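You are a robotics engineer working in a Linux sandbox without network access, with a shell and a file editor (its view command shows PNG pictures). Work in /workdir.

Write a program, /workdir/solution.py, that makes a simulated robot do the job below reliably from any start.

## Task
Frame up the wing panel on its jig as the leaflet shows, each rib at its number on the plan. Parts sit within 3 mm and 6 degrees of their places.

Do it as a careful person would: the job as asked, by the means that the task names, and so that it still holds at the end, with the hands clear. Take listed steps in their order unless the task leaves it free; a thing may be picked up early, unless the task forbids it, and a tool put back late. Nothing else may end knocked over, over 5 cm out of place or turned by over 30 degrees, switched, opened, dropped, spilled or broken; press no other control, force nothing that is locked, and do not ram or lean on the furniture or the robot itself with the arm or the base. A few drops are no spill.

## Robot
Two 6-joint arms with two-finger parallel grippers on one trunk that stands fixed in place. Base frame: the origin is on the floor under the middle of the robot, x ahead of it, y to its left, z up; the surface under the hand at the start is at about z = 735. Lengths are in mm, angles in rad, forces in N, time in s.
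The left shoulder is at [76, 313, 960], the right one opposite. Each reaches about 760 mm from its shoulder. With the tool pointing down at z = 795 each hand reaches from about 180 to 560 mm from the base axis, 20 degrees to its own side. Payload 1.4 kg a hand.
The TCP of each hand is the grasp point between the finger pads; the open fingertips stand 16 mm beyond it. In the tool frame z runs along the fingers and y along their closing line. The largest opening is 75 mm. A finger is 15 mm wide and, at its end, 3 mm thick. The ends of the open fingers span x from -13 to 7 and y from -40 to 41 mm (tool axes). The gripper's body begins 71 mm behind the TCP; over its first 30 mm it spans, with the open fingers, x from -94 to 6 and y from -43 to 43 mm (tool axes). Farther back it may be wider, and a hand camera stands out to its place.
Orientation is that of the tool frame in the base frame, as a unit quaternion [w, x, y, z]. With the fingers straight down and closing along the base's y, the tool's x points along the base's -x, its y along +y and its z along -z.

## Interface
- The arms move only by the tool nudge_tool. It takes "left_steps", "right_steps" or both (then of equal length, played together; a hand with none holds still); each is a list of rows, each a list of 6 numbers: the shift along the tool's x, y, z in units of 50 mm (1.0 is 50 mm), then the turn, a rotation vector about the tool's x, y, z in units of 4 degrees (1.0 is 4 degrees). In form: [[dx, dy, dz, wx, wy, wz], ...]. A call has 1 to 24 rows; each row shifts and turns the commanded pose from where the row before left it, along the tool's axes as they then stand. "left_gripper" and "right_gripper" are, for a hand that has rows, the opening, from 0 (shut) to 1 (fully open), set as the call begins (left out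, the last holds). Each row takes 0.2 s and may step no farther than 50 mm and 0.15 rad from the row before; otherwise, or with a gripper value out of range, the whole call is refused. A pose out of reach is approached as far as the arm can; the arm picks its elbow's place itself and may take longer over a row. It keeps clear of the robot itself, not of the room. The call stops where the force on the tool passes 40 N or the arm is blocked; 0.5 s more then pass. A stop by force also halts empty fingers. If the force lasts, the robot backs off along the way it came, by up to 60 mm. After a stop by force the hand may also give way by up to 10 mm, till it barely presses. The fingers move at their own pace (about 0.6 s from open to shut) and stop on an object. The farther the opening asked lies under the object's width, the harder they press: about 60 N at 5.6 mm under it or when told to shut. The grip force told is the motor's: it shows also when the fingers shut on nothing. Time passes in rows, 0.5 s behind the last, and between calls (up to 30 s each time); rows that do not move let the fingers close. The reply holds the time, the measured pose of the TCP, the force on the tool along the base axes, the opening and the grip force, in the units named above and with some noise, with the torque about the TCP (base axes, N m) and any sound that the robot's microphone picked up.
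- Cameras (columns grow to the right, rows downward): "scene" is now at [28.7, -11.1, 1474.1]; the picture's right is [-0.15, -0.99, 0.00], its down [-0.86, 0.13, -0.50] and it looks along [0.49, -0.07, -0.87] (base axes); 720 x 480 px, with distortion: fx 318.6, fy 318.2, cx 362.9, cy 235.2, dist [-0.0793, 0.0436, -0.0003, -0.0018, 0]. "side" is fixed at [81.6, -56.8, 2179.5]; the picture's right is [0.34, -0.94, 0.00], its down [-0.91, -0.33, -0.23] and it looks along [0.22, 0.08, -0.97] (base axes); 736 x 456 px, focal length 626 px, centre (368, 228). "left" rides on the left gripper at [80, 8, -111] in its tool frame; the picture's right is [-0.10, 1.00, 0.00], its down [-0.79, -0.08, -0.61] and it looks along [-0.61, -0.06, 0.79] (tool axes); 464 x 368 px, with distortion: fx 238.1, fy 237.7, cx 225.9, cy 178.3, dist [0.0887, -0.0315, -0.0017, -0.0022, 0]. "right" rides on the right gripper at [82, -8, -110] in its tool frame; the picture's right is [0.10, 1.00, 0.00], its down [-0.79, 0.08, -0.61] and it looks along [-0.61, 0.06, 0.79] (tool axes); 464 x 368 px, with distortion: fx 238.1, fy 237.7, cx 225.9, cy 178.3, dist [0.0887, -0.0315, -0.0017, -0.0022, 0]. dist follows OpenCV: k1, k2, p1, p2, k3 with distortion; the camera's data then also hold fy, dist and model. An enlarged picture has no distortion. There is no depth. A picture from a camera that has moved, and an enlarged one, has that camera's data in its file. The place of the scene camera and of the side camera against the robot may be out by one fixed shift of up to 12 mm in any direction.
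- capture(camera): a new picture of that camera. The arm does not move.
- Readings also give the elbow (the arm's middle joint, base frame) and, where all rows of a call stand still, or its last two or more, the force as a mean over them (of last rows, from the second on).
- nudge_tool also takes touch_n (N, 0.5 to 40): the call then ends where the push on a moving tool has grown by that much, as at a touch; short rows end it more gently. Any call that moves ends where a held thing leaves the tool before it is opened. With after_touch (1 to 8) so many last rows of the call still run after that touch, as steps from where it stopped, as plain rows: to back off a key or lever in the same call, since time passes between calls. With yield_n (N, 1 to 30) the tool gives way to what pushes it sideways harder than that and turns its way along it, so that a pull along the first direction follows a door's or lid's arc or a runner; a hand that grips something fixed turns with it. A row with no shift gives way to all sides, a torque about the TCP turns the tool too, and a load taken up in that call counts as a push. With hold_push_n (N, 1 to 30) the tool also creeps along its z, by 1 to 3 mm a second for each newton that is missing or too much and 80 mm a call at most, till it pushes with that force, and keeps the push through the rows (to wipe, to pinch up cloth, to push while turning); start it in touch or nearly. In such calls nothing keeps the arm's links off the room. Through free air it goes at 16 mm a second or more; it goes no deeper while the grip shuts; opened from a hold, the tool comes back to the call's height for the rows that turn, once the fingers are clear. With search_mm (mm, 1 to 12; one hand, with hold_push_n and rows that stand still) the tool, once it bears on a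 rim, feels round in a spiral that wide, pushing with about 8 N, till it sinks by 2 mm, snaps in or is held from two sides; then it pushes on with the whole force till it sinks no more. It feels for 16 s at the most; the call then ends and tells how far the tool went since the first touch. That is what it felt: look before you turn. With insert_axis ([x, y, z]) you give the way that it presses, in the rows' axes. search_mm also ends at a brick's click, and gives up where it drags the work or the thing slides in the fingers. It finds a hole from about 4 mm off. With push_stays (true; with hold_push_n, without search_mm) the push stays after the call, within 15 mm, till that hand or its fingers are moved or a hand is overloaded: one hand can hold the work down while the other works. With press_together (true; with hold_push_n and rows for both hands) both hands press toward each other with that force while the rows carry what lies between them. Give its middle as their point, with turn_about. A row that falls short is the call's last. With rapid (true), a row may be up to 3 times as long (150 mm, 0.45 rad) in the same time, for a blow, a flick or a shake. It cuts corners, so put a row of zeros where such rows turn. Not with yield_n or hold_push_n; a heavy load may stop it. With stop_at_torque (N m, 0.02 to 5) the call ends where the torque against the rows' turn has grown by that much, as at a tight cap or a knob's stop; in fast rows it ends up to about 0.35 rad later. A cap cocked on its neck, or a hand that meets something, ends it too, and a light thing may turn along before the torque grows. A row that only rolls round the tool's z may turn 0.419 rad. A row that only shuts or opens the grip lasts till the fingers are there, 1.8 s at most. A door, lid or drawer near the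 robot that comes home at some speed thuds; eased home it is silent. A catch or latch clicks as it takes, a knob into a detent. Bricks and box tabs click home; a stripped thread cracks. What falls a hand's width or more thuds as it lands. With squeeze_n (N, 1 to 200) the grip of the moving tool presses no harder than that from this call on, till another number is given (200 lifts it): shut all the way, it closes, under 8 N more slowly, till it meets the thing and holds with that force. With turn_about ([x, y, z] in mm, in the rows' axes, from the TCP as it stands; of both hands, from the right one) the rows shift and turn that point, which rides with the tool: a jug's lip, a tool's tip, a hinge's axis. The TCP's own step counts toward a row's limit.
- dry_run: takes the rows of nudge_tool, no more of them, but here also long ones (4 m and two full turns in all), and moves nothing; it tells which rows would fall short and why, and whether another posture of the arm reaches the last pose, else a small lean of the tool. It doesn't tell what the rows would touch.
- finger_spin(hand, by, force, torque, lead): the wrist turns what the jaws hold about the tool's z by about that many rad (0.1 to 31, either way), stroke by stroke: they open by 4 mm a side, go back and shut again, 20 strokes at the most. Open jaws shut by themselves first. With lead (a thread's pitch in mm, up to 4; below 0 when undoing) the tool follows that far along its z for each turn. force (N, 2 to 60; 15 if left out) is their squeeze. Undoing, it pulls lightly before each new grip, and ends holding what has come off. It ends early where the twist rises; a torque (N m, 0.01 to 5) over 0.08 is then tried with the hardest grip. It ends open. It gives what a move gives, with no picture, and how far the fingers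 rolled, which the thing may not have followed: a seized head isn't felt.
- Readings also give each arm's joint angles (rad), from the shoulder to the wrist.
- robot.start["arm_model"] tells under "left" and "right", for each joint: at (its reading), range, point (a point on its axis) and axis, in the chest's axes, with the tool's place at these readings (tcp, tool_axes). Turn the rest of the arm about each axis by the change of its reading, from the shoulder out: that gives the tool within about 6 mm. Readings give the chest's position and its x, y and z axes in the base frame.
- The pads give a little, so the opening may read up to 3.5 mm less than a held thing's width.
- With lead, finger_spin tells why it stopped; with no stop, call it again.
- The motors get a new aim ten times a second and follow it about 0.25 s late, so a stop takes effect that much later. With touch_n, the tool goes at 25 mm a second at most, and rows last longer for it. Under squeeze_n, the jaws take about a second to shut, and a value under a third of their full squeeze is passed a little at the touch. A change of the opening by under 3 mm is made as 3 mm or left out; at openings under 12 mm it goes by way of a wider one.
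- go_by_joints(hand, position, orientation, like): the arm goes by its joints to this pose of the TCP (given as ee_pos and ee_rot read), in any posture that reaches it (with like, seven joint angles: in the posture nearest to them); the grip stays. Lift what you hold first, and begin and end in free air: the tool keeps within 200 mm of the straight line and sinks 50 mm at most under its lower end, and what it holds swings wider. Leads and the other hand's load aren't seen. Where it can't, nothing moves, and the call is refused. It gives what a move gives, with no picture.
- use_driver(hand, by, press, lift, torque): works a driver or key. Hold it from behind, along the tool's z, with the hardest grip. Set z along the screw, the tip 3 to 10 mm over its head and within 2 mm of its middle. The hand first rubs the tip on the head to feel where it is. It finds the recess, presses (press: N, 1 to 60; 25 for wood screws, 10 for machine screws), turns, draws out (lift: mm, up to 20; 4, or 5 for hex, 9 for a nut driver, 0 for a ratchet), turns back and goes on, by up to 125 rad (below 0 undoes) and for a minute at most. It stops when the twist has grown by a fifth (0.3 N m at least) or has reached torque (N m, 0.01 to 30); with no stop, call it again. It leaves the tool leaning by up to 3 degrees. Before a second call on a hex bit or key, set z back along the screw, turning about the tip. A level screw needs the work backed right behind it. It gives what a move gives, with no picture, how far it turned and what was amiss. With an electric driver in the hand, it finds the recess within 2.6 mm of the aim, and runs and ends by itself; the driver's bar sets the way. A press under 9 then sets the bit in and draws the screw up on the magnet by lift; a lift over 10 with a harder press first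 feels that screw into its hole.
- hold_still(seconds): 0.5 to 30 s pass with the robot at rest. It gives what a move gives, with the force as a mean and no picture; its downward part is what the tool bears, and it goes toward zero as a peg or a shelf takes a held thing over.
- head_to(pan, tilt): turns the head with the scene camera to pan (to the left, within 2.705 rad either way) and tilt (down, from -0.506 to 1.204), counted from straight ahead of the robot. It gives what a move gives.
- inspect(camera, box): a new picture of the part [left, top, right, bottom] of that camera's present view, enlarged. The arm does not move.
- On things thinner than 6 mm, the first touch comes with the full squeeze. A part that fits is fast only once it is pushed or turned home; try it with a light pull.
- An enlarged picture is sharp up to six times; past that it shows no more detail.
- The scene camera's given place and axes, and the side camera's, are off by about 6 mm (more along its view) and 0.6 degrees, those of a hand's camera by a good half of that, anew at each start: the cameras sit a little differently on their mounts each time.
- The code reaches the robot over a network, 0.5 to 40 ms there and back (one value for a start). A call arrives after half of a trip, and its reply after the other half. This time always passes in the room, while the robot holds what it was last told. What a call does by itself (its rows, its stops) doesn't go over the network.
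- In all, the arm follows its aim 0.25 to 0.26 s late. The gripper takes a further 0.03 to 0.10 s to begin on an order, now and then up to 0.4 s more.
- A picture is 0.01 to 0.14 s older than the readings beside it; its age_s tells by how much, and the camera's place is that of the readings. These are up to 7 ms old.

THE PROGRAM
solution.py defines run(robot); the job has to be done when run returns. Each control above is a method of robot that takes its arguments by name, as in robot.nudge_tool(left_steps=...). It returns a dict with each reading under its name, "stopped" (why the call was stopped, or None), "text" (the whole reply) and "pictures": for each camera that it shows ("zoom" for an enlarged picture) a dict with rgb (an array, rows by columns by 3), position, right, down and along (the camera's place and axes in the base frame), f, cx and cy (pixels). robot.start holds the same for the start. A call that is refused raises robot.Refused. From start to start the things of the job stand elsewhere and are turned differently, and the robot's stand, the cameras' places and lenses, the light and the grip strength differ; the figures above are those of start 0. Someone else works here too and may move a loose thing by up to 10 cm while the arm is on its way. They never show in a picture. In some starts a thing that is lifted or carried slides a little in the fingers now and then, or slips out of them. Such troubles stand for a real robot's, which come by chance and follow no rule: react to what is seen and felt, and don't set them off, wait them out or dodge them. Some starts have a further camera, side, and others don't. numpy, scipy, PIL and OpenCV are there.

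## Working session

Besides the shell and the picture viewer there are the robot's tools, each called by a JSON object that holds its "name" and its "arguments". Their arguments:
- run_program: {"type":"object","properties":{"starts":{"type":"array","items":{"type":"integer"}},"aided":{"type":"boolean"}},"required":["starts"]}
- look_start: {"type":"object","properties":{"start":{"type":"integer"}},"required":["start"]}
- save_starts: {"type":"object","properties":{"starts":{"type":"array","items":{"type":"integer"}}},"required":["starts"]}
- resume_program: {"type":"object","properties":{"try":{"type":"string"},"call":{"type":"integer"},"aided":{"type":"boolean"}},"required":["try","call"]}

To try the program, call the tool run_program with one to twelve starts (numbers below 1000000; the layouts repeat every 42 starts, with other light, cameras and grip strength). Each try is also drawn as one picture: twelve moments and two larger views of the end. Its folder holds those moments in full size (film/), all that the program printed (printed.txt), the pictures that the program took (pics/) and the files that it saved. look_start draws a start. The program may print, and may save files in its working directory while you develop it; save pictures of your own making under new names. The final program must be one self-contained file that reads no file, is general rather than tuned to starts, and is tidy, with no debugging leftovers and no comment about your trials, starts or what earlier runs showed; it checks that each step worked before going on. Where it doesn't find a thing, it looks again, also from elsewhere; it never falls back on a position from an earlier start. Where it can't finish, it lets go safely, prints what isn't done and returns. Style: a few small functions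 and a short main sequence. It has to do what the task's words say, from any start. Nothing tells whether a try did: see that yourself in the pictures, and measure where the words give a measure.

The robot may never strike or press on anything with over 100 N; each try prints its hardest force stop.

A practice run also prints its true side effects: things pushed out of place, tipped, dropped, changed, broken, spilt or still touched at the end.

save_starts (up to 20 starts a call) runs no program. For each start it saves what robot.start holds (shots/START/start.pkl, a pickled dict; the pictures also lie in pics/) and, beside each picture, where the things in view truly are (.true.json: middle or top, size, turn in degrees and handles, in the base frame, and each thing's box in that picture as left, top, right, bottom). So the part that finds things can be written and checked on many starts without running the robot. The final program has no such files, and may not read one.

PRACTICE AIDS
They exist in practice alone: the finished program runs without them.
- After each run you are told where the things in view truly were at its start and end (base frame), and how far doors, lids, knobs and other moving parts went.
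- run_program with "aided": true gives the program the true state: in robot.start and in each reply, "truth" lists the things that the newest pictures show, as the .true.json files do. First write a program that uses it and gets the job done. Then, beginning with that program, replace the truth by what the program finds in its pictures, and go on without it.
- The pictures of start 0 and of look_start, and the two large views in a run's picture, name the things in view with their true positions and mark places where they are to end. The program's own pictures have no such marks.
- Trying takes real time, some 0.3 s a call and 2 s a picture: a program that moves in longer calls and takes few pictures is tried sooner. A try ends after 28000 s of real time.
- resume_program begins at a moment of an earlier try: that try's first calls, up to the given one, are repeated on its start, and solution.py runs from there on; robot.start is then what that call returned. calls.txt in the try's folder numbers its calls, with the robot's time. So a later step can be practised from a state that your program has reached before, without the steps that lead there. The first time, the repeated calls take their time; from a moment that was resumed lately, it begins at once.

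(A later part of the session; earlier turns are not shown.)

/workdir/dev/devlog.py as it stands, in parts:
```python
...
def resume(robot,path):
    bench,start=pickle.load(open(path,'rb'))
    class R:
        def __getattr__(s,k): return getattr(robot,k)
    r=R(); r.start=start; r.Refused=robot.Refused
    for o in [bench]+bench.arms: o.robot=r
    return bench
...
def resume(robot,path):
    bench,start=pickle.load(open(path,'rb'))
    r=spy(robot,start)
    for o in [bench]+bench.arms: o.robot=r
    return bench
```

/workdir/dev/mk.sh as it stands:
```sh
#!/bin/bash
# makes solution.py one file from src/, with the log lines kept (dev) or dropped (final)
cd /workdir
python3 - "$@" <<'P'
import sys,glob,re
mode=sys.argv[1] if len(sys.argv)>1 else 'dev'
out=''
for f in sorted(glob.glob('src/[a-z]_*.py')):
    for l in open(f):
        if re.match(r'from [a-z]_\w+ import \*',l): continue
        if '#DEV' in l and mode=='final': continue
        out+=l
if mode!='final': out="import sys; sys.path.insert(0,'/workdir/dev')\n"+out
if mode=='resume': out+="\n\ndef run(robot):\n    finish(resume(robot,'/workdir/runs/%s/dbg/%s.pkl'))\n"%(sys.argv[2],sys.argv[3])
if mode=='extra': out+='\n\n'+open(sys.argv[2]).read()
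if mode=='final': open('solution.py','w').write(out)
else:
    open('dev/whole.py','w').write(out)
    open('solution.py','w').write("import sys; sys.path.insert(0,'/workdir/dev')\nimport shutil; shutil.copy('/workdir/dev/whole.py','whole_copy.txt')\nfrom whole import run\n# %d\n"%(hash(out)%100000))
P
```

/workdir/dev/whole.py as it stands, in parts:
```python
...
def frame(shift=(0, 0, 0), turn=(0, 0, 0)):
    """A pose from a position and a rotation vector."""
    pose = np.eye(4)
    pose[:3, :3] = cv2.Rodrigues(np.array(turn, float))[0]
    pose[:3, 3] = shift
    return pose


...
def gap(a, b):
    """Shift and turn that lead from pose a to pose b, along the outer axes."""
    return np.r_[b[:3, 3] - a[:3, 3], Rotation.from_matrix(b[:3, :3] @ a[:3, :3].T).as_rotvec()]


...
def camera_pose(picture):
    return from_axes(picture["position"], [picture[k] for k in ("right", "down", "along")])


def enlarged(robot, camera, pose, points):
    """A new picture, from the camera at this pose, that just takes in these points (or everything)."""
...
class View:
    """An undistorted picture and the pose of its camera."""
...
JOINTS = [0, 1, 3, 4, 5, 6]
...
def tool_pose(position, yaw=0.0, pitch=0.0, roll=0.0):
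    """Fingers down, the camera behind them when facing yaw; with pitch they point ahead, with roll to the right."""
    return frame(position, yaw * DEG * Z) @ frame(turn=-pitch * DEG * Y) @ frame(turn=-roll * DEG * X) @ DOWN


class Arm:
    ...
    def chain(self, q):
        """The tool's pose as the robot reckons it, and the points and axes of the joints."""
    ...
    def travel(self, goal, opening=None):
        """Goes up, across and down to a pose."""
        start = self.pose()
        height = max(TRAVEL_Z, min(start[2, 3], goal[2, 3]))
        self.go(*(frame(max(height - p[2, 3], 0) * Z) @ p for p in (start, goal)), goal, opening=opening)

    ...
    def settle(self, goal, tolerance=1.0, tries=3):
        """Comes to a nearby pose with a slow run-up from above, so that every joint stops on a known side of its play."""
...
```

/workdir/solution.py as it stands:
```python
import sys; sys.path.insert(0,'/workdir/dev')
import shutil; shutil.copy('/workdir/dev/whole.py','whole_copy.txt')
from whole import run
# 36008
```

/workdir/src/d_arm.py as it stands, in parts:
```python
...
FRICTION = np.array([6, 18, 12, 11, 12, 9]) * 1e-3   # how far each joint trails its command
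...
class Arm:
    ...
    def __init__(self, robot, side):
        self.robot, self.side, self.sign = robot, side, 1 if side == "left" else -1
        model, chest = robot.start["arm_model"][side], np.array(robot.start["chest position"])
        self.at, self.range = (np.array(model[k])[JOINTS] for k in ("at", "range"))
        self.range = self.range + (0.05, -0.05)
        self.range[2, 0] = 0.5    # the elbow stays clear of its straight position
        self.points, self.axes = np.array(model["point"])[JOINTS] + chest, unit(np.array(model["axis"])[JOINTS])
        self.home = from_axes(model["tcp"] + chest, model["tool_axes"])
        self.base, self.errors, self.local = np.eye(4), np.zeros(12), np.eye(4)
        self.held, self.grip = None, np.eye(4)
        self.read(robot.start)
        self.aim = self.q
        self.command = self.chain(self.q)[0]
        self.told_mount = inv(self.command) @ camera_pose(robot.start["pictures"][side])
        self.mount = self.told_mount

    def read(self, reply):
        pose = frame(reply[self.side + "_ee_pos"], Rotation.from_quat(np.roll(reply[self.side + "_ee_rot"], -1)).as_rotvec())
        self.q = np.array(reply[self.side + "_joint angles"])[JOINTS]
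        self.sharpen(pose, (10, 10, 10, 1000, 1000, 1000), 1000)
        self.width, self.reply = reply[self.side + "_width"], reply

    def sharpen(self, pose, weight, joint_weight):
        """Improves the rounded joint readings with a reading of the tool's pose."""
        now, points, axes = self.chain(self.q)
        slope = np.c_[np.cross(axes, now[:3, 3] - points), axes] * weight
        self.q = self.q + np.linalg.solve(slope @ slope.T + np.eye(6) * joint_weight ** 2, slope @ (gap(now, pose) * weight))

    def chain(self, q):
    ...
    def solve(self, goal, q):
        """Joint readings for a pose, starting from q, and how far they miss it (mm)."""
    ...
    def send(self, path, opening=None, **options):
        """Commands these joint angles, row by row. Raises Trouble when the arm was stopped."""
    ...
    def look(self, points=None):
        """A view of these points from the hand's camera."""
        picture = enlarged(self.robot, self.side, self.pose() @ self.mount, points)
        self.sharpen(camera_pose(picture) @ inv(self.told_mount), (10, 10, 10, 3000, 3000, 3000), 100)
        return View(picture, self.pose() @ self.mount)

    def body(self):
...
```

View /workdir/pics/m.png

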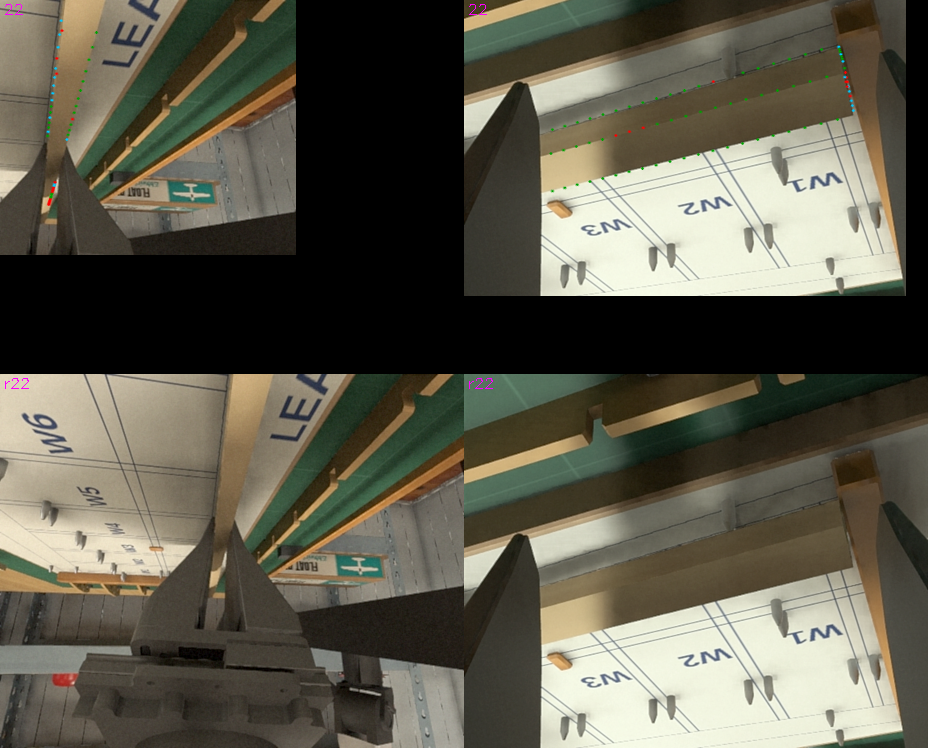

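```bash
cd /workdir; cat > dev/x2.py <<'E'
def run(robot):
    bench=resume(robot,'/workdir/runs/019_start0/dbg/leading_edge.pkl')
    arm=bench.arms[1]
    for g in [tool_pose((-80,0,40),-90,33),tool_pose((-80,0,40),90,33),tool_pose((-80,0,40),90,5),tool_pose((-20,-50,40),0,5)]:
        arm.travel(g); arm.settle(g,tries=1)
        r=arm.reply
        ee=frame(r['right_ee_pos'], Rotation.from_quat(np.roll(r['right_ee_rot'], -1)).as_rotvec())
        qr=np.array(r['right_joint angles'])[JOINTS]
        print('q',qr,'ee-chain(qr)',deg(gap(arm.chain(qr)[0],ee)),'ee-chain(q)',deg(gap(arm.chain(arm.q)[0],ee)))
        for k in range(2):
            r2=bench.robot.inspect(camera='right',box=[100,50,300,250])
            pic=r2['pictures']['zoom']
            print(' cam-ee',deg(gap(ee,camera_pose(pic)@inv(arm.told_mount))), [k for k in r2 if k!='pictures'] if k==0 else '', r2.get('right_ee_pos'), r['right_ee_pos'], r2.get('time'), r['time'])
        r3=bench.robot.hold_still(seconds=1)
        print(' later',r3['right_ee_pos'])
E
dev/mk.sh extra dev/x2.py
```

```text
(no output)
```

{"name": "resume_program", "arguments": {"try": "019_start0", "call": 64, "aided": true}}

```text
start 0: the program crashed; ended at 166 s after 1 calls; force stops 0; side effects: none; picture: runs/021_start0/film.png
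truly, at the start (base frame, mm): wing jig middle [443.0, -20.0, 761.0], turned -90.0 degrees; leading edge strip middle [630.0, -14.0, 767.0], turned -93.0 degrees; trailing edge strip middle [584.0, -14.0, 762.0], turned -84.0 degrees; slotted spar web middle [309.0, -10.0, 756.0], turned -90.0 degrees; numbered rib middle [411.0, -365.0, 759.0], turned -180.0 degrees; numbered rib middle [411.0, 332.0, 759.0], turned 180.0 degrees; numbered rib middle [523.0, -362.0, 758.0], turned 180.0 degrees; numbered rib middle [523.0, 334.0, 758.0], turned 180.0 degrees; numbered rib middle [355.0, -360.0, 758.0], turned -180.0 degrees; numbered rib middle [355.0, 337.0, 757.0], turned -180.0 degrees; numbered rib middle [467.0, -357.0, 757.0], turned 180.0 degrees; numbered rib middle [467.0, 339.0, 756.0], turned 180.0 degrees; numbered rib middle [579.0, 340.0, 756.0], turned 180.0 degrees; top spar middle [277.0, -20.0, 762.0], turned -90.0 degrees; wing tip block middle [586.0, -334.0, 753.0], turned -4.0 degrees; carbon arm middle [199.0, 684.0, 952.0], turned 3.0 degrees
truly, at the end (base frame, mm): wing jig middle [443.0, -20.0, 761.0], turned -90.0 degrees; leading edge strip middle [630.0, -14.0, 767.0], turned -93.0 degrees; trailing edge strip middle [584.0, -14.0, 762.0], turned -84.0 degrees; slotted spar web middle [309.0, -10.0, 756.0], turned -90.0 degrees; numbered rib middle [411.0, -365.0, 759.0], turned -180.0 degrees; numbered rib middle [411.0, 332.0, 759.0], turned 180.0 degrees; numbered rib middle [523.0, -362.0, 758.0], turned 180.0 degrees; numbered rib middle [523.0, 334.0, 758.0], turned 180.0 degrees; numbered rib middle [355.0, -360.0, 758.0], turned -180.0 degrees; numbered rib middle [355.0, 337.0, 757.0], turned -180.0 degrees; numbered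 rib middle [467.0, -357.0, 757.0], turned 180.0 degrees; numbered rib middle [467.0, 339.0, 756.0], turned 180.0 degrees; numbered rib middle [579.0, 340.0, 756.0], turned 180.0 degrees; top spar middle [277.0, -20.0, 762.0], turned -90.0 degrees; wing tip block middle [586.0, -334.0, 753.0], turned -4.0 degrees; green project board middle [455.0, -20.0, 747.0], turned -90.0 degrees
Traceback (most recent call last):
  File "/workdir/dev/whole.py", line 1127, in run
    arm.travel(g); arm.settle(g,tries=1)
                   ~~~~~~~~~~^^^^^^^^^^^
  File "/workdir/dev/whole.py", line 661, in settle
    raise Trouble(f"the {self.side} arm cannot reach that pose")
whole.Trouble: the right arm cannot reach that pose
```

```bash
cd /workdir; sed -i 's/tool_pose((-80,0,40),-90,33),//' dev/x2.py; dev/mk.sh extra dev/x2.py
```

```text
(no output)
```

{"name": "resume_program", "arguments": {"try": "019_start0", "call": 64, "aided": true}}

```text
start 0: the program ran to its end; ended at 188 s after 16 calls; force stops 0; side effects: none; picture: runs/022_start0/film.png
truly, at the start (base frame, mm): wing jig middle [443.0, -20.0, 761.0], turned -90.0 degrees; leading edge strip middle [630.0, -14.0, 767.0], turned -93.0 degrees; trailing edge strip middle [584.0, -14.0, 762.0], turned -84.0 degrees; slotted spar web middle [309.0, -10.0, 756.0], turned -90.0 degrees; numbered rib middle [411.0, -365.0, 759.0], turned -180.0 degrees; numbered rib middle [411.0, 332.0, 759.0], turned 180.0 degrees; numbered rib middle [523.0, -362.0, 758.0], turned 180.0 degrees; numbered rib middle [523.0, 334.0, 758.0], turned 180.0 degrees; numbered rib middle [355.0, -360.0, 758.0], turned -180.0 degrees; numbered rib middle [355.0, 337.0, 757.0], turned -180.0 degrees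; numbered rib middle [467.0, -357.0, 757.0], turned 180.0 degrees; numbered rib middle [467.0, 339.0, 756.0], turned 180.0 degrees; numbered rib middle [579.0, 340.0, 756.0], turned 180.0 degrees; top spar middle [277.0, -20.0, 762.0], turned -90.0 degrees; wing tip block middle [586.0, -334.0, 753.0], turned -4.0 degrees; carbon arm middle [199.0, 684.0, 952.0], turned 3.0 degrees
truly, at the end (base frame, mm): wing jig middle [443.0, -20.0, 761.0], turned -90.0 degrees; leading edge strip middle [630.0, -14.0, 767.0], turned -93.0 degrees; trailing edge strip middle [584.0, -14.0, 762.0], turned -84.0 degrees; slotted spar web middle [309.0, -10.0, 756.0], turned -90.0 degrees; numbered rib middle [411.0, -365.0, 759.0], turned -180.0 degrees; numbered rib middle [411.0, 332.0, 759.0], turned 180.0 degrees; numbered rib middle [523.0, -362.0, 758.0], turned 180.0 degrees; numbered rib middle [523.0, 334.0, 758.0], turned 180.0 degrees; numbered rib middle [355.0, -360.0, 758.0], turned -180.0 degrees; numbered rib middle [355.0, 337.0, 757.0], turned -180.0 degrees; numbered rib middle [467.0, -357.0, 757.0], turned 180.0 degrees; numbered rib middle [467.0, 339.0, 756.0], turned 180.0 degrees; numbered rib middle [579.0, 340.0, 756.0], turned 180.0 degrees; top spar middle [277.0, -20.0, 762.0], turned -90.0 degrees; wing tip block middle [586.0, -334.0, 753.0], turned -4.0 degrees; green project board middle [455.0, -20.0, 747.0], turned -90.0 degrees
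      settle [ 0.48 -0.78  0.41 -0.12 -0.05  0.01] [-1.5  -1.06 -1.13  3.84  1.39 -2.67] 
q [ 0.68  0.49  1.99  0.23  1.17 -0.79] ee-chain(qr) [ 0.14  0.34  0.27 -0.02 -0.03  0.  ] ee-chain(q) [ 0.01  0.03  0.01 -0.05  0.01 -0.01]
 cam-ee [ 0.18 -2.46 -0.41 -0.   -0.03  0.07] ['stopped', 'text', '1.90 times; it has an f, cx and cy of its own', 'truth'] None [358.9, -11.5, 807.0] None 169.8
 cam-ee [ 0.19 -2.45 -0.48  0.01 -0.04  0.07]  None [358.9, -11.5, 807.0] None 169.8
 later [358.6, -11.8, 806.5]
      settle [ 0.02 -0.28  0.89  0.01 -0.03  0.12] [-0.28 -2.73  0.93  1.48  0.14 -2.37] 
q [ 0.83  0.71  1.55  0.76  1.55 -0.72] ee-chain(qr) [ 0.1   0.54  0.14  0.15 -0.08 -0.09] ee-chain(q) [-0.02  0.02 -0.02  0.05 -0.04 -0.06]
 cam-ee [ 0.21 -2.74  0.11 -0.12  0.06  0.1 ] ['stopped', 'text', '1.90 times; it has an f, cx and cy of its own', 'truth'] None [358.0, -9.4, 806.6] None 176.9
 cam-ee [ 0.14 -2.75  0.11 -0.12  0.05  0.09]  None [358.0, -9.4, 806.6] None 176.9
 later [358.0, -9.5, 806.4]
      settle [-0.55  0.35  0.88  0.07  0.04  0.38] [ 1.16 -2.21  0.33  1.6  -1.78 -5.41] 
q [0.56 0.78 1.42 0.81 1.65 0.57] ee-chain(qr) [-0.59  0.21  0.01  0.08 -0.05  0.02] ee-chain(q) [-0.09 -0.03 -0.    0.07 -0.09 -0.02]
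 cam-ee [ 0.34  0.23  0.31 -0.09  0.06  0.08] ['stopped', 'text', '1.90 times; it has an f, cx and cy of its own', 'truth'] None [420.4, -59.2, 805.4] None 186.1
 cam-ee [ 0.34  0.2   0.31 -0.11  0.05  0.08]  None [420.4, -59.2, 805.4] None 186.1
 later [420.4, -59.5, 805.1]
```

```bash
cd /workdir; for f in e5 e6 e7 e8; do echo "--- $f"; cat dev/$f.py | head -60; done; ls runs/009_start1 runs/008_start1; tail -30 runs/009_start1/printed.txt | cut -c1-170
```

```text
--- e5
from lib0 import *
def run(robot):
    L=Arm(robot,'left');R=Arm(robot,'right'); out=[]
    j=[t for t in robot.start['truth'] if t['name']=='wing jig'][0]['centre']; C=np.array([j[0],j[1],759.])
    def shot(A,boxes,tag):
        for b in boxes:
            r=robot.inspect(camera=A.side,box=b)
            p=r['pictures']['zoom']
            out.append((tag,A.side,A.M,(A.q+A.qr)/2,b,p,A.qc))
    def sc(P,w):
        s=robot.start['pictures']['scene']; X=np.array(P)-s['position']; z=X@s['along']
        u=X@s['right']/z*s['f']+s['cx'];v=X@s['down']/z*s['f']+s['cy'];h=w/z*s['f']/2
        p=robot.inspect(camera='scene',box=[u-h,v-h*2/3,u+h,v+h*2/3])['pictures']['zoom']; out.append(('scene','scene',None,None,None,p,None))
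    R.goto(pose([150,-480,1020],-30));L.goto(pose([150,480,1020],30))
    sc(C,560); sc(C+[0,120,0],330); sc(C+[0,-120,0],330); sc(C,1050)
    rng=np.random.default_rng(1)
    for A,sg in ((L,1),(R,-1)):
        n=0; A.goto(pose(C+[-50,sg*200,150]))
        while n<18:
            yaw=rng.choice([0,0,-90,90,45*sg])+rng.uniform(-10,10); pit=rng.uniform(-10,25); ro=rng.uniform(-10,10)
            p=C+[rng.uniform(-40,70),sg*rng.uniform(-80,170),rng.uniform(60,110)]
            G=pose(p,yaw,pit,ro); q,e=A.K.ik(G,A.qc,100)
            look=G[:3,3]+G[:3,:3]@[35,0,60]-C
            if e>0.5 or q[2]<0.5 or abs(look[0])>70 or abs(look[1])>170: continue
            A.jmove(q); shot(A,[[40,0,424,200]],'cal'); n+=1
        A.goto(pose(C+[-50,sg*200,150])); A.goto(pose([150,sg*480,1020],sg*30))
    pickle.dump((C,robot.start['arm_model'],out),open('out.pkl','wb'))
--- e6
from lib0 import *
from vis0 import *
import fit1
def run(robot):
    C,am,V=fit1.pickle.load(open('/workdir/dev/vv2.pkl','rb'))[0]
    out=[]; AR={s:Arm(robot,s) for s in ('left','right')}
    for side,A in AR.items():
        K,W,X,Cw=fit1.prep(C,am,V,side)
        A.x=fit1.least_squares(lambda x:np.r_[np.concatenate([fit1.err(fit1.pred(K,X,Cw,v,np.r_[x,[0]*6]),v.T) for v in W]),x*.1],np.zeros(12),loss='cauchy',f_scale=2).x; A.X=X@fit1.step(A.x[6:])
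    def cam(A): return A.K.fk((A.q+A.qr)/2+A.x[:6]/200)@A.X
    def go(A,p,yaw=0,pit=0,ro=0):
        G=pose(C+p,yaw,pit,ro); q,e=A.K.ik(G,A.qc,200)
        if e>1: print('unreach',p,e)
        A.jmove(q-A.x[:6]/200); A.send([A.cmd]*2)
    def shot(A,p,w,tag):
        Tc=cam(A); X=inv(Tc)@np.r_[C+p,1]; u=X[0]/X[2]*238+226; v=X[1]/X[2]*238+178; h=w/X[2]*238/2
        box=[max(0,u-h),max(0,v-h*.79),min(464,u+h),min(368,v+h*.79)]
        print(len(out),tag,np.round(box))
        try: pic=robot.inspect(camera=A.side,box=box)['pictures']['zoom']
        except Exception as e: print(e); return
        out.append((tag,A.side,inv(T(np.eye(3),C))@Tc,pic))
    L,R=AR['left'],AR['right']
    go(R,[-200,-400,200],0)
    go(L,[-100,350,120],0,25); go(L,[-70,357,38],0,28)
    shot(L,[-88,357,-3],140,'W6'); shot(L,[-88,385,-3],50,'W6nose'); shot(L,[-88,325,-3],60,'W6tail'); shot(L,[-32,352,0],170,'W2')
    go(L,[-60,357,70],0,-5); shot(L,[-88,357,-3],140,'W6top'); shot(L,[-88,390,-3],50,'W6top')
    go(L,[-60,170,70],0,0); go(L,[-115,165,45],0,25); shot(L,[-134,175,-3],70,'web root'); shot(L,[-166,140,0],70,'spar holder')
    go(L,[-115,80,45],0,25); shot(L,[-134,77,-3],60,'web key')
    go(L,[-20,160,45],0,25); shot(L,[-34,167,3],35,'pins'); shot(L,[-34,77,3],40,'key'); shot(L,[18,145,3],40,'pins'); shot(L,[-60,198,8],60,'fence')
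    go(L,[-60,170,90],-90,0); go(L,[-140,190,50],-90,20); shot(L,[-150,185,0],70,'web end');
    go(L,[-60,200,100],-90,0); go(L,[140,210,55],-90,20,15); shot(L,[141,198,3],50,'TE end'); shot(L,[187,198,8],50,'LE end'); shot(L,[165,160,3],120,'both')
    go(L,[0,210,120],0,0); go(L,[-250,450,220],0,0)
    go(R,[-100,-330,120],0,20); go(R,[-70,-340,38],0,28); shot(R,[-88,-340,-3],150,'W5'); shot(R,[-32,-345,0],180,'W1'); shot(R,[-88,-320,-3],50,'W5 notch')
    go(R,[0,-320,100],0,20); go(R,[150,-314,45],0,28); shot(R,[143,-314,-3],120,'tip');shot(R,[122,-285,-5],45,'tip');shot(R,[122,-335,-5],45,'tip')
    go(R,[130,-314,80],90,0); shot(R,[143,-314,-3],130,'tip')
    go(R,[140,-270,60],90,0,-10); shot(R,[143,-314,-3],130,'tip')
    go(R,[140,-190,55],90,20,-15); shot(R,[141,-186,3],50,'TE end'); shot(R,[187,-186,8],50,'LE end')
    go(R,[-60,-170,100],0,0); go(R,[-115,-160,45],0,25); shot(R,[-134,-160,-3],70,'web tip'); shot(R,[-134,-100,-3],70,'web')
    pickle.dump(out,open('out.pkl','wb'))
--- e7
from dbg import *
from d_arm import *
import pickle
JIG=jig_shape()
def run(robot):
    C=[t for t in robot.start['truth'] if t['name']=='wing jig'][0]['centre']; C=np.array([C[0],C[1],759.])
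    out=[]; AR={s:Arm(robot,s) for s in ('left','right')}
    def shot(A,p,z,tag):
        v=A.look(p,z); out.append((tag,A.side,v,A.pose(),A.width,A.q,{s:(a.pose(),a.width) for s,a in AR.items()})); return v
    def go(A,*a,**k):
        g=tool_pose(*a)
        if A.reach(g) is None: print('unreach',a); return False
        A.go(g,**k); return True
    def park(A): A.go(tool_pose([250-C[0],A.sign*460-C[1],240],A.sign*20))
    for A in AR.values(): A.base=frame(-C); park(A)
    for A in AR.values():
        S=[]; s=A.sign; b0,m0=A.base,A.mount
        for x,y,z,yaw,p,r in ((-20,100,130,0,0,0),(-20,120,60,-70,15,0),(0,150,60,10,25,0),(-50,40,70,-20,0,15),(10,10,60,-45,25,-15),(-40,150,70,40,-10,0),(-60,60,50,-100,10,0)):
            g=tool_pose([x,s*y,z],s*yaw,p,s*r)
            if A.reach(g) is None: print('unreach',x,y,z); continue
            A.go(g); A.settle(g,99)
            v=shot(A,None,1,'cal'); first=not S
            for sp in ([[10,10,10,3,3,3]] if len(S)<3 else [])+[[3,3,3,1,1,1]]:
                f=Fit([v],[(JIG,np.eye(4))],[(finger_shape(A.width),v.pose@inv(A.mount))],v.pose,sp); v.pose=inv(f.move)@v.pose
            print(A.side,'%.2f'%f.support,f.count,gap(A.pose()@A.mount,v.pose)*[1,1,1,57,57,57])
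            S.append((A.q,v.pose)); A.base,A.mount=b0,m0
            A.errors,A.base,A.mount,res=A.calibrate(S)
        print(A.errors*1000,twist(A.base@inv(b0)),twist(inv(m0)@A.mount),'\n',res.reshape(-1,6))
        for w in (75,40,10):
            go(A,[-10,s*100,50],0,0,opening=w); A.send([A.aim]*2); shot(A,None,2.5,'finger')
        if s>0:
            for p in ([-60,205,5],[80,205,5]):
                go(A,[p[0],190,60],0,15,opening=75); shot(A,p,2,'fence')
            go(A,[-60,190,70],-90,10); shot(A,[-60,205,5],1.5,'fence')
            go(A,[100,200,90],-10,25); go(A,[150,190,70],-10,28); shot(A,[165,190,5],3,'ends'); shot(A,[165,150,5],1.5,'ends')
            if go(A,[130,190,70],-55,28): shot(A,[175,198,8],4,'ends'); shot(A,[140,190,5],1.5,'ends')
            go(A,[0,190,120],0,10)
            go(A,[-110,165,50],0,25); shot(A,[-134,165,-3],2,'web'); shot(A,[-134,130,-3],1.2,'web')
            go(A,[-130,200,60],-50,20); shot(A,[-150,186,0],4,'web')
            go(A,[-100,30,70],0,25); shot(A,[-134,30,-3],1,'web')
        else:
            go(A,[100,-200,90],10,25,opening=75); go(A,[150,-190,70],10,28); shot(A,[165,-180,5],3,'ends'); shot(A,[165,-150,5],1.5,'ends')
            if go(A,[130,-190,70],55,28): shot(A,[190,-186,8],4,'ends'); shot(A,[140,-180,5],1.5,'ends')
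            go(A,[130,-314,60],0,20); shot(A,[143,-314,-3],1.7,'tip')
            if go(A,[130,-300,60],50,25): shot(A,[143,-314,-3],1.7,'tip')
            if go(A,[130,-320,60],-40,25): shot(A,[143,-314,-3],1.7,'tip')
            go(A,[0,-200,120],0,10)
            go(A,[-110,-150,50],0,25); shot(A,[-134,-150,-3],2,'web'); shot(A,[-134,-120,-3],1.2,'web')
        for x in (-88,24)+((136,) if s>0 else ()):
            go(A,[x+15,s*350,90],0,25); go(A,[x+15,s*350,50],0,25); shot(A,[x+10,s*350,0],1.2,'rib')
        go(A,[0,s*300,150],0,0); park(A)
    L,R=AR['left'],AR['right']
    go(L,[0,90,40],0,0,opening=4); go(R,[0,-110,90],90,25); shot(R,[0,90,50],4,'seen'); shot(R,[0,90,70],1.3,'seen')
    go(L,[0,90,40],-80,0,opening=20); shot(R,[0,90,50],4,'seen');  shot(R,[0,90,70],1.3,'seen')
    park(R)
    L.verbose=1
    for g in (tool_pose([-8,145,36],0,0),tool_pose([-8,55,36],0,15)):
        L.go(g); L.settle(g,0,5)
        for dz in (2,2,3,3,5):
            g=frame(-dz*Z)@g; q0=L.solve(frame(dz*Z)@g,L.q)[0]; q1=L.solve(g,L.q)[0]; a=L.aim
--- e8
from dbg import *
from d_arm import *
import pickle
PROF={'lin6':[3,3,3,2.5,2,1.5,1,.5,0,0],'lin3':[3,3,3,2,1,0,0],'step':[3,3,3,0,0,0],'lin5x5':[5,5,5,4,3,2,1,0,0],'lin2':[3,3,3,1.5,0,0,0],
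 'lin4x6':[6,6,6,4.5,3,1.5,0,0,0],'dith':[3,-3,2.6,-2.6,2.2,-2.2,1.9,-1.9,1.6,-1.6,1.4,-1.4,1.2,-1.2,1,-1,.8,-.8,.6,-.6,.3,-.3,0,0]}
def run(robot):
    L=Arm(robot,'left'); rng=np.random.default_rng(1); out={}
    for g in (tool_pose([430,150,880],0,0),tool_pose([450,30,880],0,20)):
        L.go(g); q0=L.solve(g,L.q)[0]; way=np.array([1,1,1,-1,1,1.]); print(q0)
        for n,p in PROF.items():
            R=[];P=[]
            for k in range(9):
                c=q0+rng.uniform(-4e-3,4e-3,6)
                L.send([c-way*FRICTION*x for x in p]); R.append((L.q-c)*1000); P.append(gap(L.pose(c),L.pose())[:3])
            R=np.array(R)[1:];P=np.array(P)[1:]; print('%7s'%n,R.mean(0).round(1),R.std(0).round(1),P.std(0))
runs/008_start1:
calls.txt
film
film.png
pics
printed.txt
solution.py

runs/009_start1:
calls.txt
film
film.png
pics
printed.txt
solution.py
run1 1 mean [  8.6  14.8 -15.9 -15.2  15.9  13.6] sd [3.2 3.3 1.9 4.3 2.3 3.5] tcp sd [0.57 0.58 0.71]
run3 0 mean [  8.2  28.6 -16.  -13.5  11.2  13.5] sd [1.  3.3 4.3 2.7 1.1 2.1] tcp sd [0.65 0.39 0.47]
run3 1 mean [  7.5  18.9 -15.  -13.3  12.8  10.5] sd [1.3 2.  1.7 2.1 1.3 2.2] tcp sd [0.62 0.38 0.28]
run6 0 mean [  8.1  25.9 -13.4 -15.   10.2  12.5] sd [0.9 2.3 3.5 2.9 1.9 2.4] tcp sd [0.54 0.26 0.28]
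run6 1 mean [  7.9  17.2 -12.9 -14.   15.1  10.7] sd [2.1 2.3 1.5 1.4 2.1 3. ] tcp sd [0.24 0.4  0.27]
dith1 0 mean [ 1.2  6.4  4.4 -2.5 -0.4  3. ] sd [1.9 2.  3.7 2.4 1.  1.6] tcp sd [0.85 0.77 0.53]
dith1 1 mean [ 1.3  5.2 -0.7 -3.5  3.  -0.8] sd [1.7 1.6 1.4 1.2 1.2 0.8] tcp sd [0.31 0.41 0.3 ]
dith1b 0 mean [ 1.3  8.7 -0.8 -1.3  0.5  0.8] sd [2.6 4.9 3.1 2.5 2.4 4.2] tcp sd [1.54 1.18 1.91]
dith1b 1 mean [-0.3  7.1 -4.6 -0.1  2.6 -2.1] sd [2.  1.6 3.7 2.9 3.9 1.6] tcp sd [0.98 0.97 0.61]
dith2 0 mean [ 5.3  5.5  2.5 -2.7  2.   3.4] sd [1.3 2.3 2.9 2.  1.1 1.3] tcp sd [0.6  0.48 0.66]
dith2 1 mean [ 2.2  4.1  2.7 -2.2  1.6 -1.6] sd [1.7 1.6 2.1 3.2 0.8 1.1] tcp sd [0.47 0.41 0.61]
Traceback (most recent call last):
  File "/workdir/dev/e4.py", line 22, in run
    test('dith3',[(-1)**i*a for i,a in enumerate(np.linspace(3.5,1,10))]+[0])
    ~~~~^^^^^^^^^^^^^^^^^^^^^^^^^^^^^^^^^^^^^^^^^^^^^^^^^^^^^^^^^^^^^^^^^^^^^
  File "/workdir/dev/e4.py", line 12, in test
    both(robot,AR,[[q+s*d for s in seq] for q in qs])
    ~~~~^^^^^^^^^^^^^^^^^^^^^^^^^^^^^^^^^^^^^^^^^^^^^
  File "/workdir/dev/e3.py", line 9, in both
    r=robot.nudge_tool(**a)
Refused: row 2 steps farther than a row can; nothing moved
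```

```bash
cd /workdir; grep -l "lin6" runs/*/printed.txt | xargs cat | cut -c1-170; cat runs/009_start1/printed.txt | head -8; cat runs/008_start1/printed.txt | head -70 | cut -c1-150
```

```text
[0.35 0.71 1.27 1.17 1.57 0.35]
   lin6 [ -6.2 -19.9 -11.    9.6 -11.5  -9.1] [1.  2.  3.4 2.7 2.  1.2] [0.45 0.32 0.38]
   lin3 [ -5.6 -17.  -12.6  13.7 -11.5  -9.3] [2.7 4.  6.7 4.4 2.7 2.3] [0.71 0.93 0.67]
   step [ -6.3 -17.4 -13.   12.2 -10.3  -9. ] [1.8 4.4 5.6 3.9 2.3 1.4] [0.94 1.04 1.11]
 lin5x5 [ -4.9 -20.5 -11.7  12.2 -11.3  -9.4] [1.7 2.9 3.7 1.5 2.5 2.1] [0.51 0.37 0.55]
   lin2 [ -6.9 -15.2 -16.3  14.1 -10.7  -9.9] [2.6 3.5 5.  2.6 2.7 3.6] [0.9  0.78 0.82]
 lin4x6 [ -5.  -18.5  -8.3   7.5  -9.8  -8.4] [0.9 3.  5.7 4.1 1.4 2. ] [0.86 0.42 0.51]
   dith [ 1.9  5.  12.2 -5.8  1.5  4.6] [0.9 2.5 6.1 4.2 0.9 2.1] [0.69 0.34 1.07]
[0.63 0.71 1.26 0.89 1.77 0.6 ]
   lin6 [ -4.3 -19.4  -6.7   7.2 -12.   -5.8] [1.6 1.9 4.3 3.3 1.4 2. ] [0.53 0.46 0.58]
   lin3 [ -3.6 -19.3  -5.6   7.8 -11.6  -5.8] [1.9 2.4 3.8 2.8 1.8 1.5] [0.75 0.5  0.64]
   step [ -3.2 -18.2 -10.8  14.1 -11.9  -3.7] [2.1 2.2 4.9 4.2 1.2 2.6] [0.6  0.77 0.69]
 lin5x5 [ -1.6 -19.5  -7.7  10.1 -11.1  -5.1] [1.6 4.3 7.9 6.1 2.8 2.9] [0.65 0.42 0.81]
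   lin2 [ -2.2 -22.6  -1.7   7.   -9.6  -2.7] [2.  1.8 4.6 4.2 1.7 1.3] [0.77 0.81 0.92]
 lin4x6 [ -1.2 -16.5  -9.2  11.5  -9.4  -4.1] [1.5 4.1 7.4 5.8 2.1 1.4] [0.69 0.48 0.93]
   dith [ 3.5  4.6 16.6 -7.6  5.5  7.6] [1.4 4.5 6.8 5.5 3.9 4.1] [0.59 0.96 2.38]
[0.35 0.71 1.27 1.17 1.57 0.35]
   lin6 [ -6.7 -18.7 -11.5   9.4 -13.   -9.7] [0.7 2.8 4.  2.5 1.1 1.3] [0.55 0.36 0.76]
   lin3 [ -6.1 -18.   -8.5   9.3 -12.1 -11. ] [1.7 3.3 5.  2.  2.2 1.6] [0.75 0.76 0.77]
   step [ -8.1 -17.9  -6.2   7.1 -10.8 -10.6] [2.8 5.1 9.8 5.6 2.2 2.6] [1.47 0.92 0.96]
 lin5x5 [ -6.3 -15.8 -16.3  11.6 -12.7  -9.2] [1.6 3.  5.4 3.7 2.  1.8] [0.63 0.62 0.64]
   lin2 [ -6.4 -14.2 -16.8  11.6 -11.1 -10.1] [1.4 4.2 9.2 5.5 2.7 1.6] [0.97 0.7  0.79]
 lin4x6 [ -5.6 -14.4 -16.8  12.1 -10.7 -10.6] [1.6 4.9 8.3 4.9 2.7 2.7] [0.84 0.74 0.94]
   dith [ 0.8 11.7 -3.1  0.9  3.8  3.2] [1.2 1.2 5.5 5.2 0.7 2.7] [0.48 0.66 1.4 ]
[0.62 0.71 1.26 0.89 1.77 0.6 ]
   lin6 [ -5.3 -12.  -20.3  13.8 -11.5  -6.9] [0.8 3.7 6.1 4.7 1.5 2.3] [0.35 0.48 0.38]
   lin3 [ -6.5 -15.3 -14.5  12.7 -13.  -10. ] [1.2 2.1 3.4 3.6 1.6 2.3] [0.57 0.34 0.76]
   step [ -3.5 -14.6 -19.2  16.8 -11.5  -7. ] [1.3 4.9 7.4 5.1 2.2 2.5] [0.66 0.56 0.46]
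 lin5x5 [ -4.3 -17.8 -12.4  12.1 -11.1  -5.9] [1.7 3.2 6.9 5.2 1.5 1.7] [0.48 0.88 0.53]
   lin2 [ -5.1 -19.7 -11.4  12.4 -10.9  -6. ] [1.  3.8 4.3 3.2 1.9 0.6] [0.48 0.54 0.96]
 lin4x6 [ -3.6 -16.6  -9.8   9.4  -9.5  -7.1] [2.2 5.2 7.4 4.  1.9 2.6] [1.01 1.01 0.57]
   dith [2.7 8.9 1.3 2.5 6.9 5. ] [1.7 4.9 3.3 3.2 3.5 3.5] [0.56 0.4  2.13]
run1 0 mean [  6.8  30.  -13.3 -16.4  12.2  13.2] sd [1.5 2.3 2.7 2.4 2.1 1.7] tcp sd [0.63 0.57 0.89]
run1 1 mean [  8.6  14.8 -15.9 -15.2  15.9  13.6] sd [3.2 3.3 1.9 4.3 2.3 3.5] tcp sd [0.57 0.58 0.71]
run3 0 mean [  8.2  28.6 -16.  -13.5  11.2  13.5] sd [1.  3.3 4.3 2.7 1.1 2.1] tcp sd [0.65 0.39 0.47]
run3 1 mean [  7.5  18.9 -15.  -13.3  12.8  10.5] sd [1.3 2.  1.7 2.1 1.3 2.2] tcp sd [0.62 0.38 0.28]
run6 0 mean [  8.1  25.9 -13.4 -15.   10.2  12.5] sd [0.9 2.3 3.5 2.9 1.9 2.4] tcp sd [0.54 0.26 0.28]
run6 1 mean [  7.9  17.2 -12.9 -14.   15.1  10.7] sd [2.1 2.3 1.5 1.4 2.1 3. ] tcp sd [0.24 0.4  0.27]
dith1 0 mean [ 1.2  6.4  4.4 -2.5 -0.4  3. ] sd [1.9 2.  3.7 2.4 1.  1.6] tcp sd [0.85 0.77 0.53]
dith1 1 mean [ 1.3  5.2 -0.7 -3.5  3.  -0.8] sd [1.7 1.6 1.4 1.2 1.2 0.8] tcp sd [0.31 0.41 0.3 ]
Traceback (most recent call last):
  File "/workdir/dev/e4.py", line 16, in run
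    test('run1',[3,3,3,0])
    ~~~~^^^^^^^^^^^^^^^^^^
  File "/workdir/dev/e4.py", line 12, in test
    both(robot,AR,[[q+s*d for s in seq] for q in qs])
    ~~~~^^^^^^^^^^^^^^^^^^^^^^^^^^^^^^^^^^^^^^^^^^^^^
  File "/workdir/dev/e3.py", line 9, in both
    r=robot.nudge_tool(**a)
Refused: row 1 steps farther than a row can; nothing moved
```

```bash
cd /workdir; python3 - <<'E'
import re
p='src/d_arm.py'; s=open(p).read()
s=s.replace('''        picture = enlarged(self.robot, self.side, self.pose() @ self.mount, points)
        self.sharpen(camera_pose(picture) @ inv(self.told_mount), (10, 10, 10, 3000, 3000, 3000), 100)
        return View(picture, self.pose() @ self.mount)
''','''        return View(enlarged(self.robot, self.side, self.pose() @ self.mount, points), self.pose() @ self.mount)
''')
s=s.replace('''        self.told_mount = inv(self.command) @ camera_pose(robot.start["pictures"][side])
        self.mount = self.told_mount
''','''        self.mount = inv(self.command) @ camera_pose(robot.start["pictures"][side])
''')
s=s.replace('''    def read(self, reply):
        pose = frame(reply[self.side + "_ee_pos"], Rotation.from_quat(np.roll(reply[self.side + "_ee_rot"], -1)).as_rotvec())
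        self.q = np.array(reply[self.side + "_joint angles"])[JOINTS]
        self.sharpen(pose, (10, 10, 10, 1000, 1000, 1000), 1000)
        self.width, self.reply = reply[self.side + "_width"], reply

    def sharpen(self, pose, weight, joint_weight):
        """Improves the rounded joint readings with a reading of the tool's pose."""
        now, points, axes = self.chain(self.q)
        slope = np.c_[np.cross(axes, now[:3, 3] - points), axes] * weight
        self.q = self.q + np.linalg.solve(slope @ slope.T + np.eye(6) * joint_weight ** 2, slope @ (gap(now, pose) * weight))
''','''    def read(self, reply):
        """Takes the joint readings, sharpened by the reading of the tool's pose."""
        told = frame(reply[self.side + "_ee_pos"], Rotation.from_quat(np.roll(reply[self.side + "_ee_rot"], -1)).as_rotvec())
        q, weight = np.array(reply[self.side + "_joint angles"])[JOINTS], (10, 10, 10, 1, 1, 1) * np.repeat((0.001, 1), 3)
        pose, points, axes = self.chain(q)
        slope = np.c_[np.cross(axes, pose[:3, 3] - points), axes] * weight
        self.q = q + np.linalg.solve(slope @ slope.T + np.eye(6), slope @ (gap(pose, told) * weight))
        self.width, self.reply = reply[self.side + "_width"], reply
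''').replace("(10, 10, 10, 1, 1, 1) * np.repeat((0.001, 1), 3)","np.repeat((0.01, 1), 3)")
open(p,'w').write(s)
E
cat > dev/x2.py <<'E'
def run(robot):
    bench=resume(robot,'/workdir/runs/019_start0/dbg/leading_edge.pkl')
    arm=bench.arms[1]; rng=np.random.default_rng(0)
    for g0 in [tool_pose((-80,0,60),90,15),tool_pose((-20,-50,50),0,5)]:
        arm.travel(g0)
        q=arm.solve(g0,arm.q)[0]
        way=np.ones(6); way[1:4]=np.sign(arm.solve(frame(-2*Z)@g0,q)[0]-q+1e-9)[1:4]
        print('way',way)
        for t in range(5):
            ahead=way*(FRICTION-0.005)
            arm.send([q+ahead-3.6*way*FRICTION*left for left in np.r_[1,1,np.linspace(1,0,7),0]])
            print(' run',((q-arm.q)*way*1000).round(1),deg(gap(g0,arm.pose())))
            for k in range(4):
                short=np.maximum((q-arm.q)*way,0)
                arm.send([arm.aim+way*short*.4,arm.aim+way*short*.8,arm.aim+way*short*.8])
                print('    ',((q-arm.q)*way*1000).round(1),deg(gap(g0,arm.pose())),'lag',((arm.aim-arm.q)*way*1000).round(1))
        for k in range(6):
            arm.read(bench.robot.hold_still(seconds=0.5)); print('  still',((q-arm.q)*way*1000).round(1),deg(gap(g0,arm.pose())),arm.reply['right_joint angles'])
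E
dev/mk.sh extra dev/x2.py
```

```text
(no output)
```

{"name": "resume_program", "arguments": {"try": "019_start0", "call": 64}}

```text
start 0: the program ran to its end; ended at 256 s after 64 calls; force stops 0; side effects: none; picture: runs/023_start0/film.png
truly, at the start (base frame, mm): wing jig middle [443.0, -20.0, 761.0], turned -90.0 degrees; leading edge strip middle [630.0, -14.0, 767.0], turned -93.0 degrees; trailing edge strip middle [584.0, -14.0, 762.0], turned -84.0 degrees; slotted spar web middle [309.0, -10.0, 756.0], turned -90.0 degrees; numbered rib middle [411.0, -365.0, 759.0], turned -180.0 degrees; numbered rib middle [411.0, 332.0, 759.0], turned 180.0 degrees; numbered rib middle [523.0, -362.0, 758.0], turned 180.0 degrees; numbered rib middle [523.0, 334.0, 758.0], turned 180.0 degrees; numbered rib middle [355.0, -360.0, 758.0], turned -180.0 degrees; numbered rib middle [355.0, 337.0, 757.0], turned -180.0 degrees; numbered rib middle [467.0, -357.0, 757.0], turned 180.0 degrees; numbered rib middle [467.0, 339.0, 756.0], turned 180.0 degrees; numbered rib middle [579.0, 340.0, 756.0], turned 180.0 degrees; top spar middle [277.0, -20.0, 762.0], turned -90.0 degrees; wing tip block middle [586.0, -334.0, 753.0], turned -4.0 degrees; carbon arm middle [199.0, 684.0, 952.0], turned 3.0 degrees
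truly, at the end (base frame, mm): wing jig middle [443.0, -20.0, 761.0], turned -90.0 degrees; leading edge strip middle [630.0, -14.0, 767.0], turned -93.0 degrees; trailing edge strip middle [584.0, -14.0, 762.0], turned -84.0 degrees; slotted spar web middle [309.0, -10.0, 756.0], turned -90.0 degrees; numbered rib middle [411.0, -365.0, 759.0], turned -180.0 degrees; numbered rib middle [411.0, 332.0, 759.0], turned 180.0 degrees; numbered rib middle [523.0, -362.0, 758.0], turned 180.0 degrees; numbered rib middle [523.0, 334.0, 758.0], turned 180.0 degrees; numbered rib middle [355.0, -360.0, 758.0], turned -180.0 degrees; numbered rib middle [355.0, 337.0, 757.0], turned -180.0 degrees; numbered rib middle [467.0, -357.0, 757.0], turned 180.0 degrees; numbered rib middle [467.0, 339.0, 756.0], turned 180.0 degrees; numbered rib middle [579.0, 340.0, 756.0], turned 180.0 degrees; top spar middle [277.0, -20.0, 762.0], turned -90.0 degrees; wing tip block middle [586.0, -334.0, 753.0], turned -4.0 degrees; green project board middle [455.0, -20.0, 747.0], turned -90.0 degrees
-2.12 -1.61 -5.98 -0.37  0.53 -0.08] lag [10.4 17.8  1.4  4.2  8.6 12.7]
     [ -0.3 -10.1  -8.6  -7.4  -1.6  -0.3] [-2.24 -1.5  -6.08 -0.41  0.51 -0.01] lag [10.  17.6  1.4  4.1  7.9 13.4]
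 run [ 9.3 11.3 -1.3  3.1  2.  10.2] [ 2.39 -3.2   4.36  0.25 -0.28  0.06]
     [ 4.   4.4 -3.3 -6.4  1.5  4. ] [ 1.73 -0.8   0.97  0.27 -0.32  0.01] lag [12.4 26.4  3.7  2.1 10.1 16.2]
     [-1.3 -3.7 -3.5 -5.9 -2.4 -2.1] [-0.35  0.04 -2.38 -0.14 -0.01 -0.06] lag [10.3 21.9  3.5  2.5  7.4 13.2]
     [-1.7 -3.9 -3.5 -6.1 -2.5 -3.4] [-0.46  0.24 -2.47 -0.14 -0.01 -0.1 ] lag [ 9.9 21.7  3.5  2.4  7.3 12. ]
     [-1.8 -4.  -3.7 -6.1 -2.5 -3.4] [-0.55  0.24 -2.57 -0.15  0.01 -0.1 ] lag [ 9.8 21.5  3.3  2.4  7.4 11.9]
 run [ 9.7  5.4  6.8  7.   2.8 11.4] [ 3.19 -2.83  3.86  0.24 -0.18  0.11]
     [ 1.9  2.9  3.8 -0.3  2.2  2.9] [ 1.77  0.45  2.03  0.3  -0.28  0.07] lag [10.6 20.3 16.2 11.3 11.4 16. ]
     [-2.4 -0.7  3.4  0.3 -4.7 -6.5] [ 0.67  0.98  0.41 -0.12 -0.26 -0.25] lag [ 7.8 19.  18.9 12.   6.3  8.9]
     [-1.9 -0.6 -5.4 -0.3 -3.7 -7.4] [-1.67 -0.48 -1.45 -0.31  0.17 -0.33] lag [ 8.4 19.1 12.8 11.6  7.3  8. ]
     [-2.  -0.7 -5.6 -0.4 -3.7 -7.5] [-1.76 -0.48 -1.54 -0.32  0.18 -0.33] lag [ 8.3 19.  12.6 11.5  7.3  7.9]
 run [ 7.7  3.4  9.2 13.   3.4 12.2] [ 1.83 -2.54  3.65  0.09  0.12  0.27]
     [ 3.6  3.5  3.9  2.7 -1.6  1.9] [ 1.96 -0.99  2.26  0.05 -0.27 -0.1 ] lag [10.7 19.1 18.2 19.1  8.1 15.6]
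     [-1.   3.1 -1.4 -3.6 -3.  -3.9] [ 0.76  0.55  0.83  0.03 -0.34 -0.18] lag [ 9.  21.5 16.  15.   6.8 11.4]
     [-1.2  1.5 -1.  -6.  -3.4 -4. ] [ 1.16  0.83  0.21  0.05 -0.42 -0.17] lag [ 8.8 22.4 16.4 12.5  6.3 11.3]
     [-2.9 -0.5 -5.4 -8.3 -2.5 -4.8] [-0.36  0.95 -1.55 -0.02 -0.19 -0.12] lag [ 7.1 21.6 12.  10.3  7.2 10.4]
  still [-3.1 -0.5 -6.2 -8.7 -2.4 -5. ] [-0.56  0.94 -1.73 -0.03 -0.17 -0.11] [0.567, 0.77, 0.0, 1.415, 0.826, 1.656, 0.583]
  still [-3.2 -0.6 -6.4 -8.7 -2.4 -5. ] [-0.65  0.95 -1.82 -0.04 -0.16 -0.11] [0.567, 0.77, 0.0, 1.415, 0.826, 1.656, 0.583]
  still [-3.5 -1.  -6.6 -9.  -2.5 -4.1] [-0.75  0.96 -2.01 -0.06 -0.14 -0.05] [0.567, 0.77, 0.0, 1.415, 0.826, 1.656, 0.583]
  still [-3.6 -1.  -6.5 -8.7 -2.5 -4.2] [-0.83  0.97 -2.02 -0.07 -0.13 -0.04] [0.567, 0.771, 0.0, 1.415, 0.826, 1.656, 0.583]
  still [-3.9 -1.2 -6.7 -8.7 -2.8 -4.3] [-0.94  1.   -2.12 -0.09 -0.12 -0.03] [0.569, 0.771, 0.0, 1.415, 0.826, 1.656, 0.583]
  still [-4.5 -1.3 -6.8 -8.8 -3.7 -4.6] [-1.03  1.08 -2.21 -0.14 -0.14 -0.02] [0.569, 0.771, 0.0, 1.415, 0.826, 1.658, 0.583]
```

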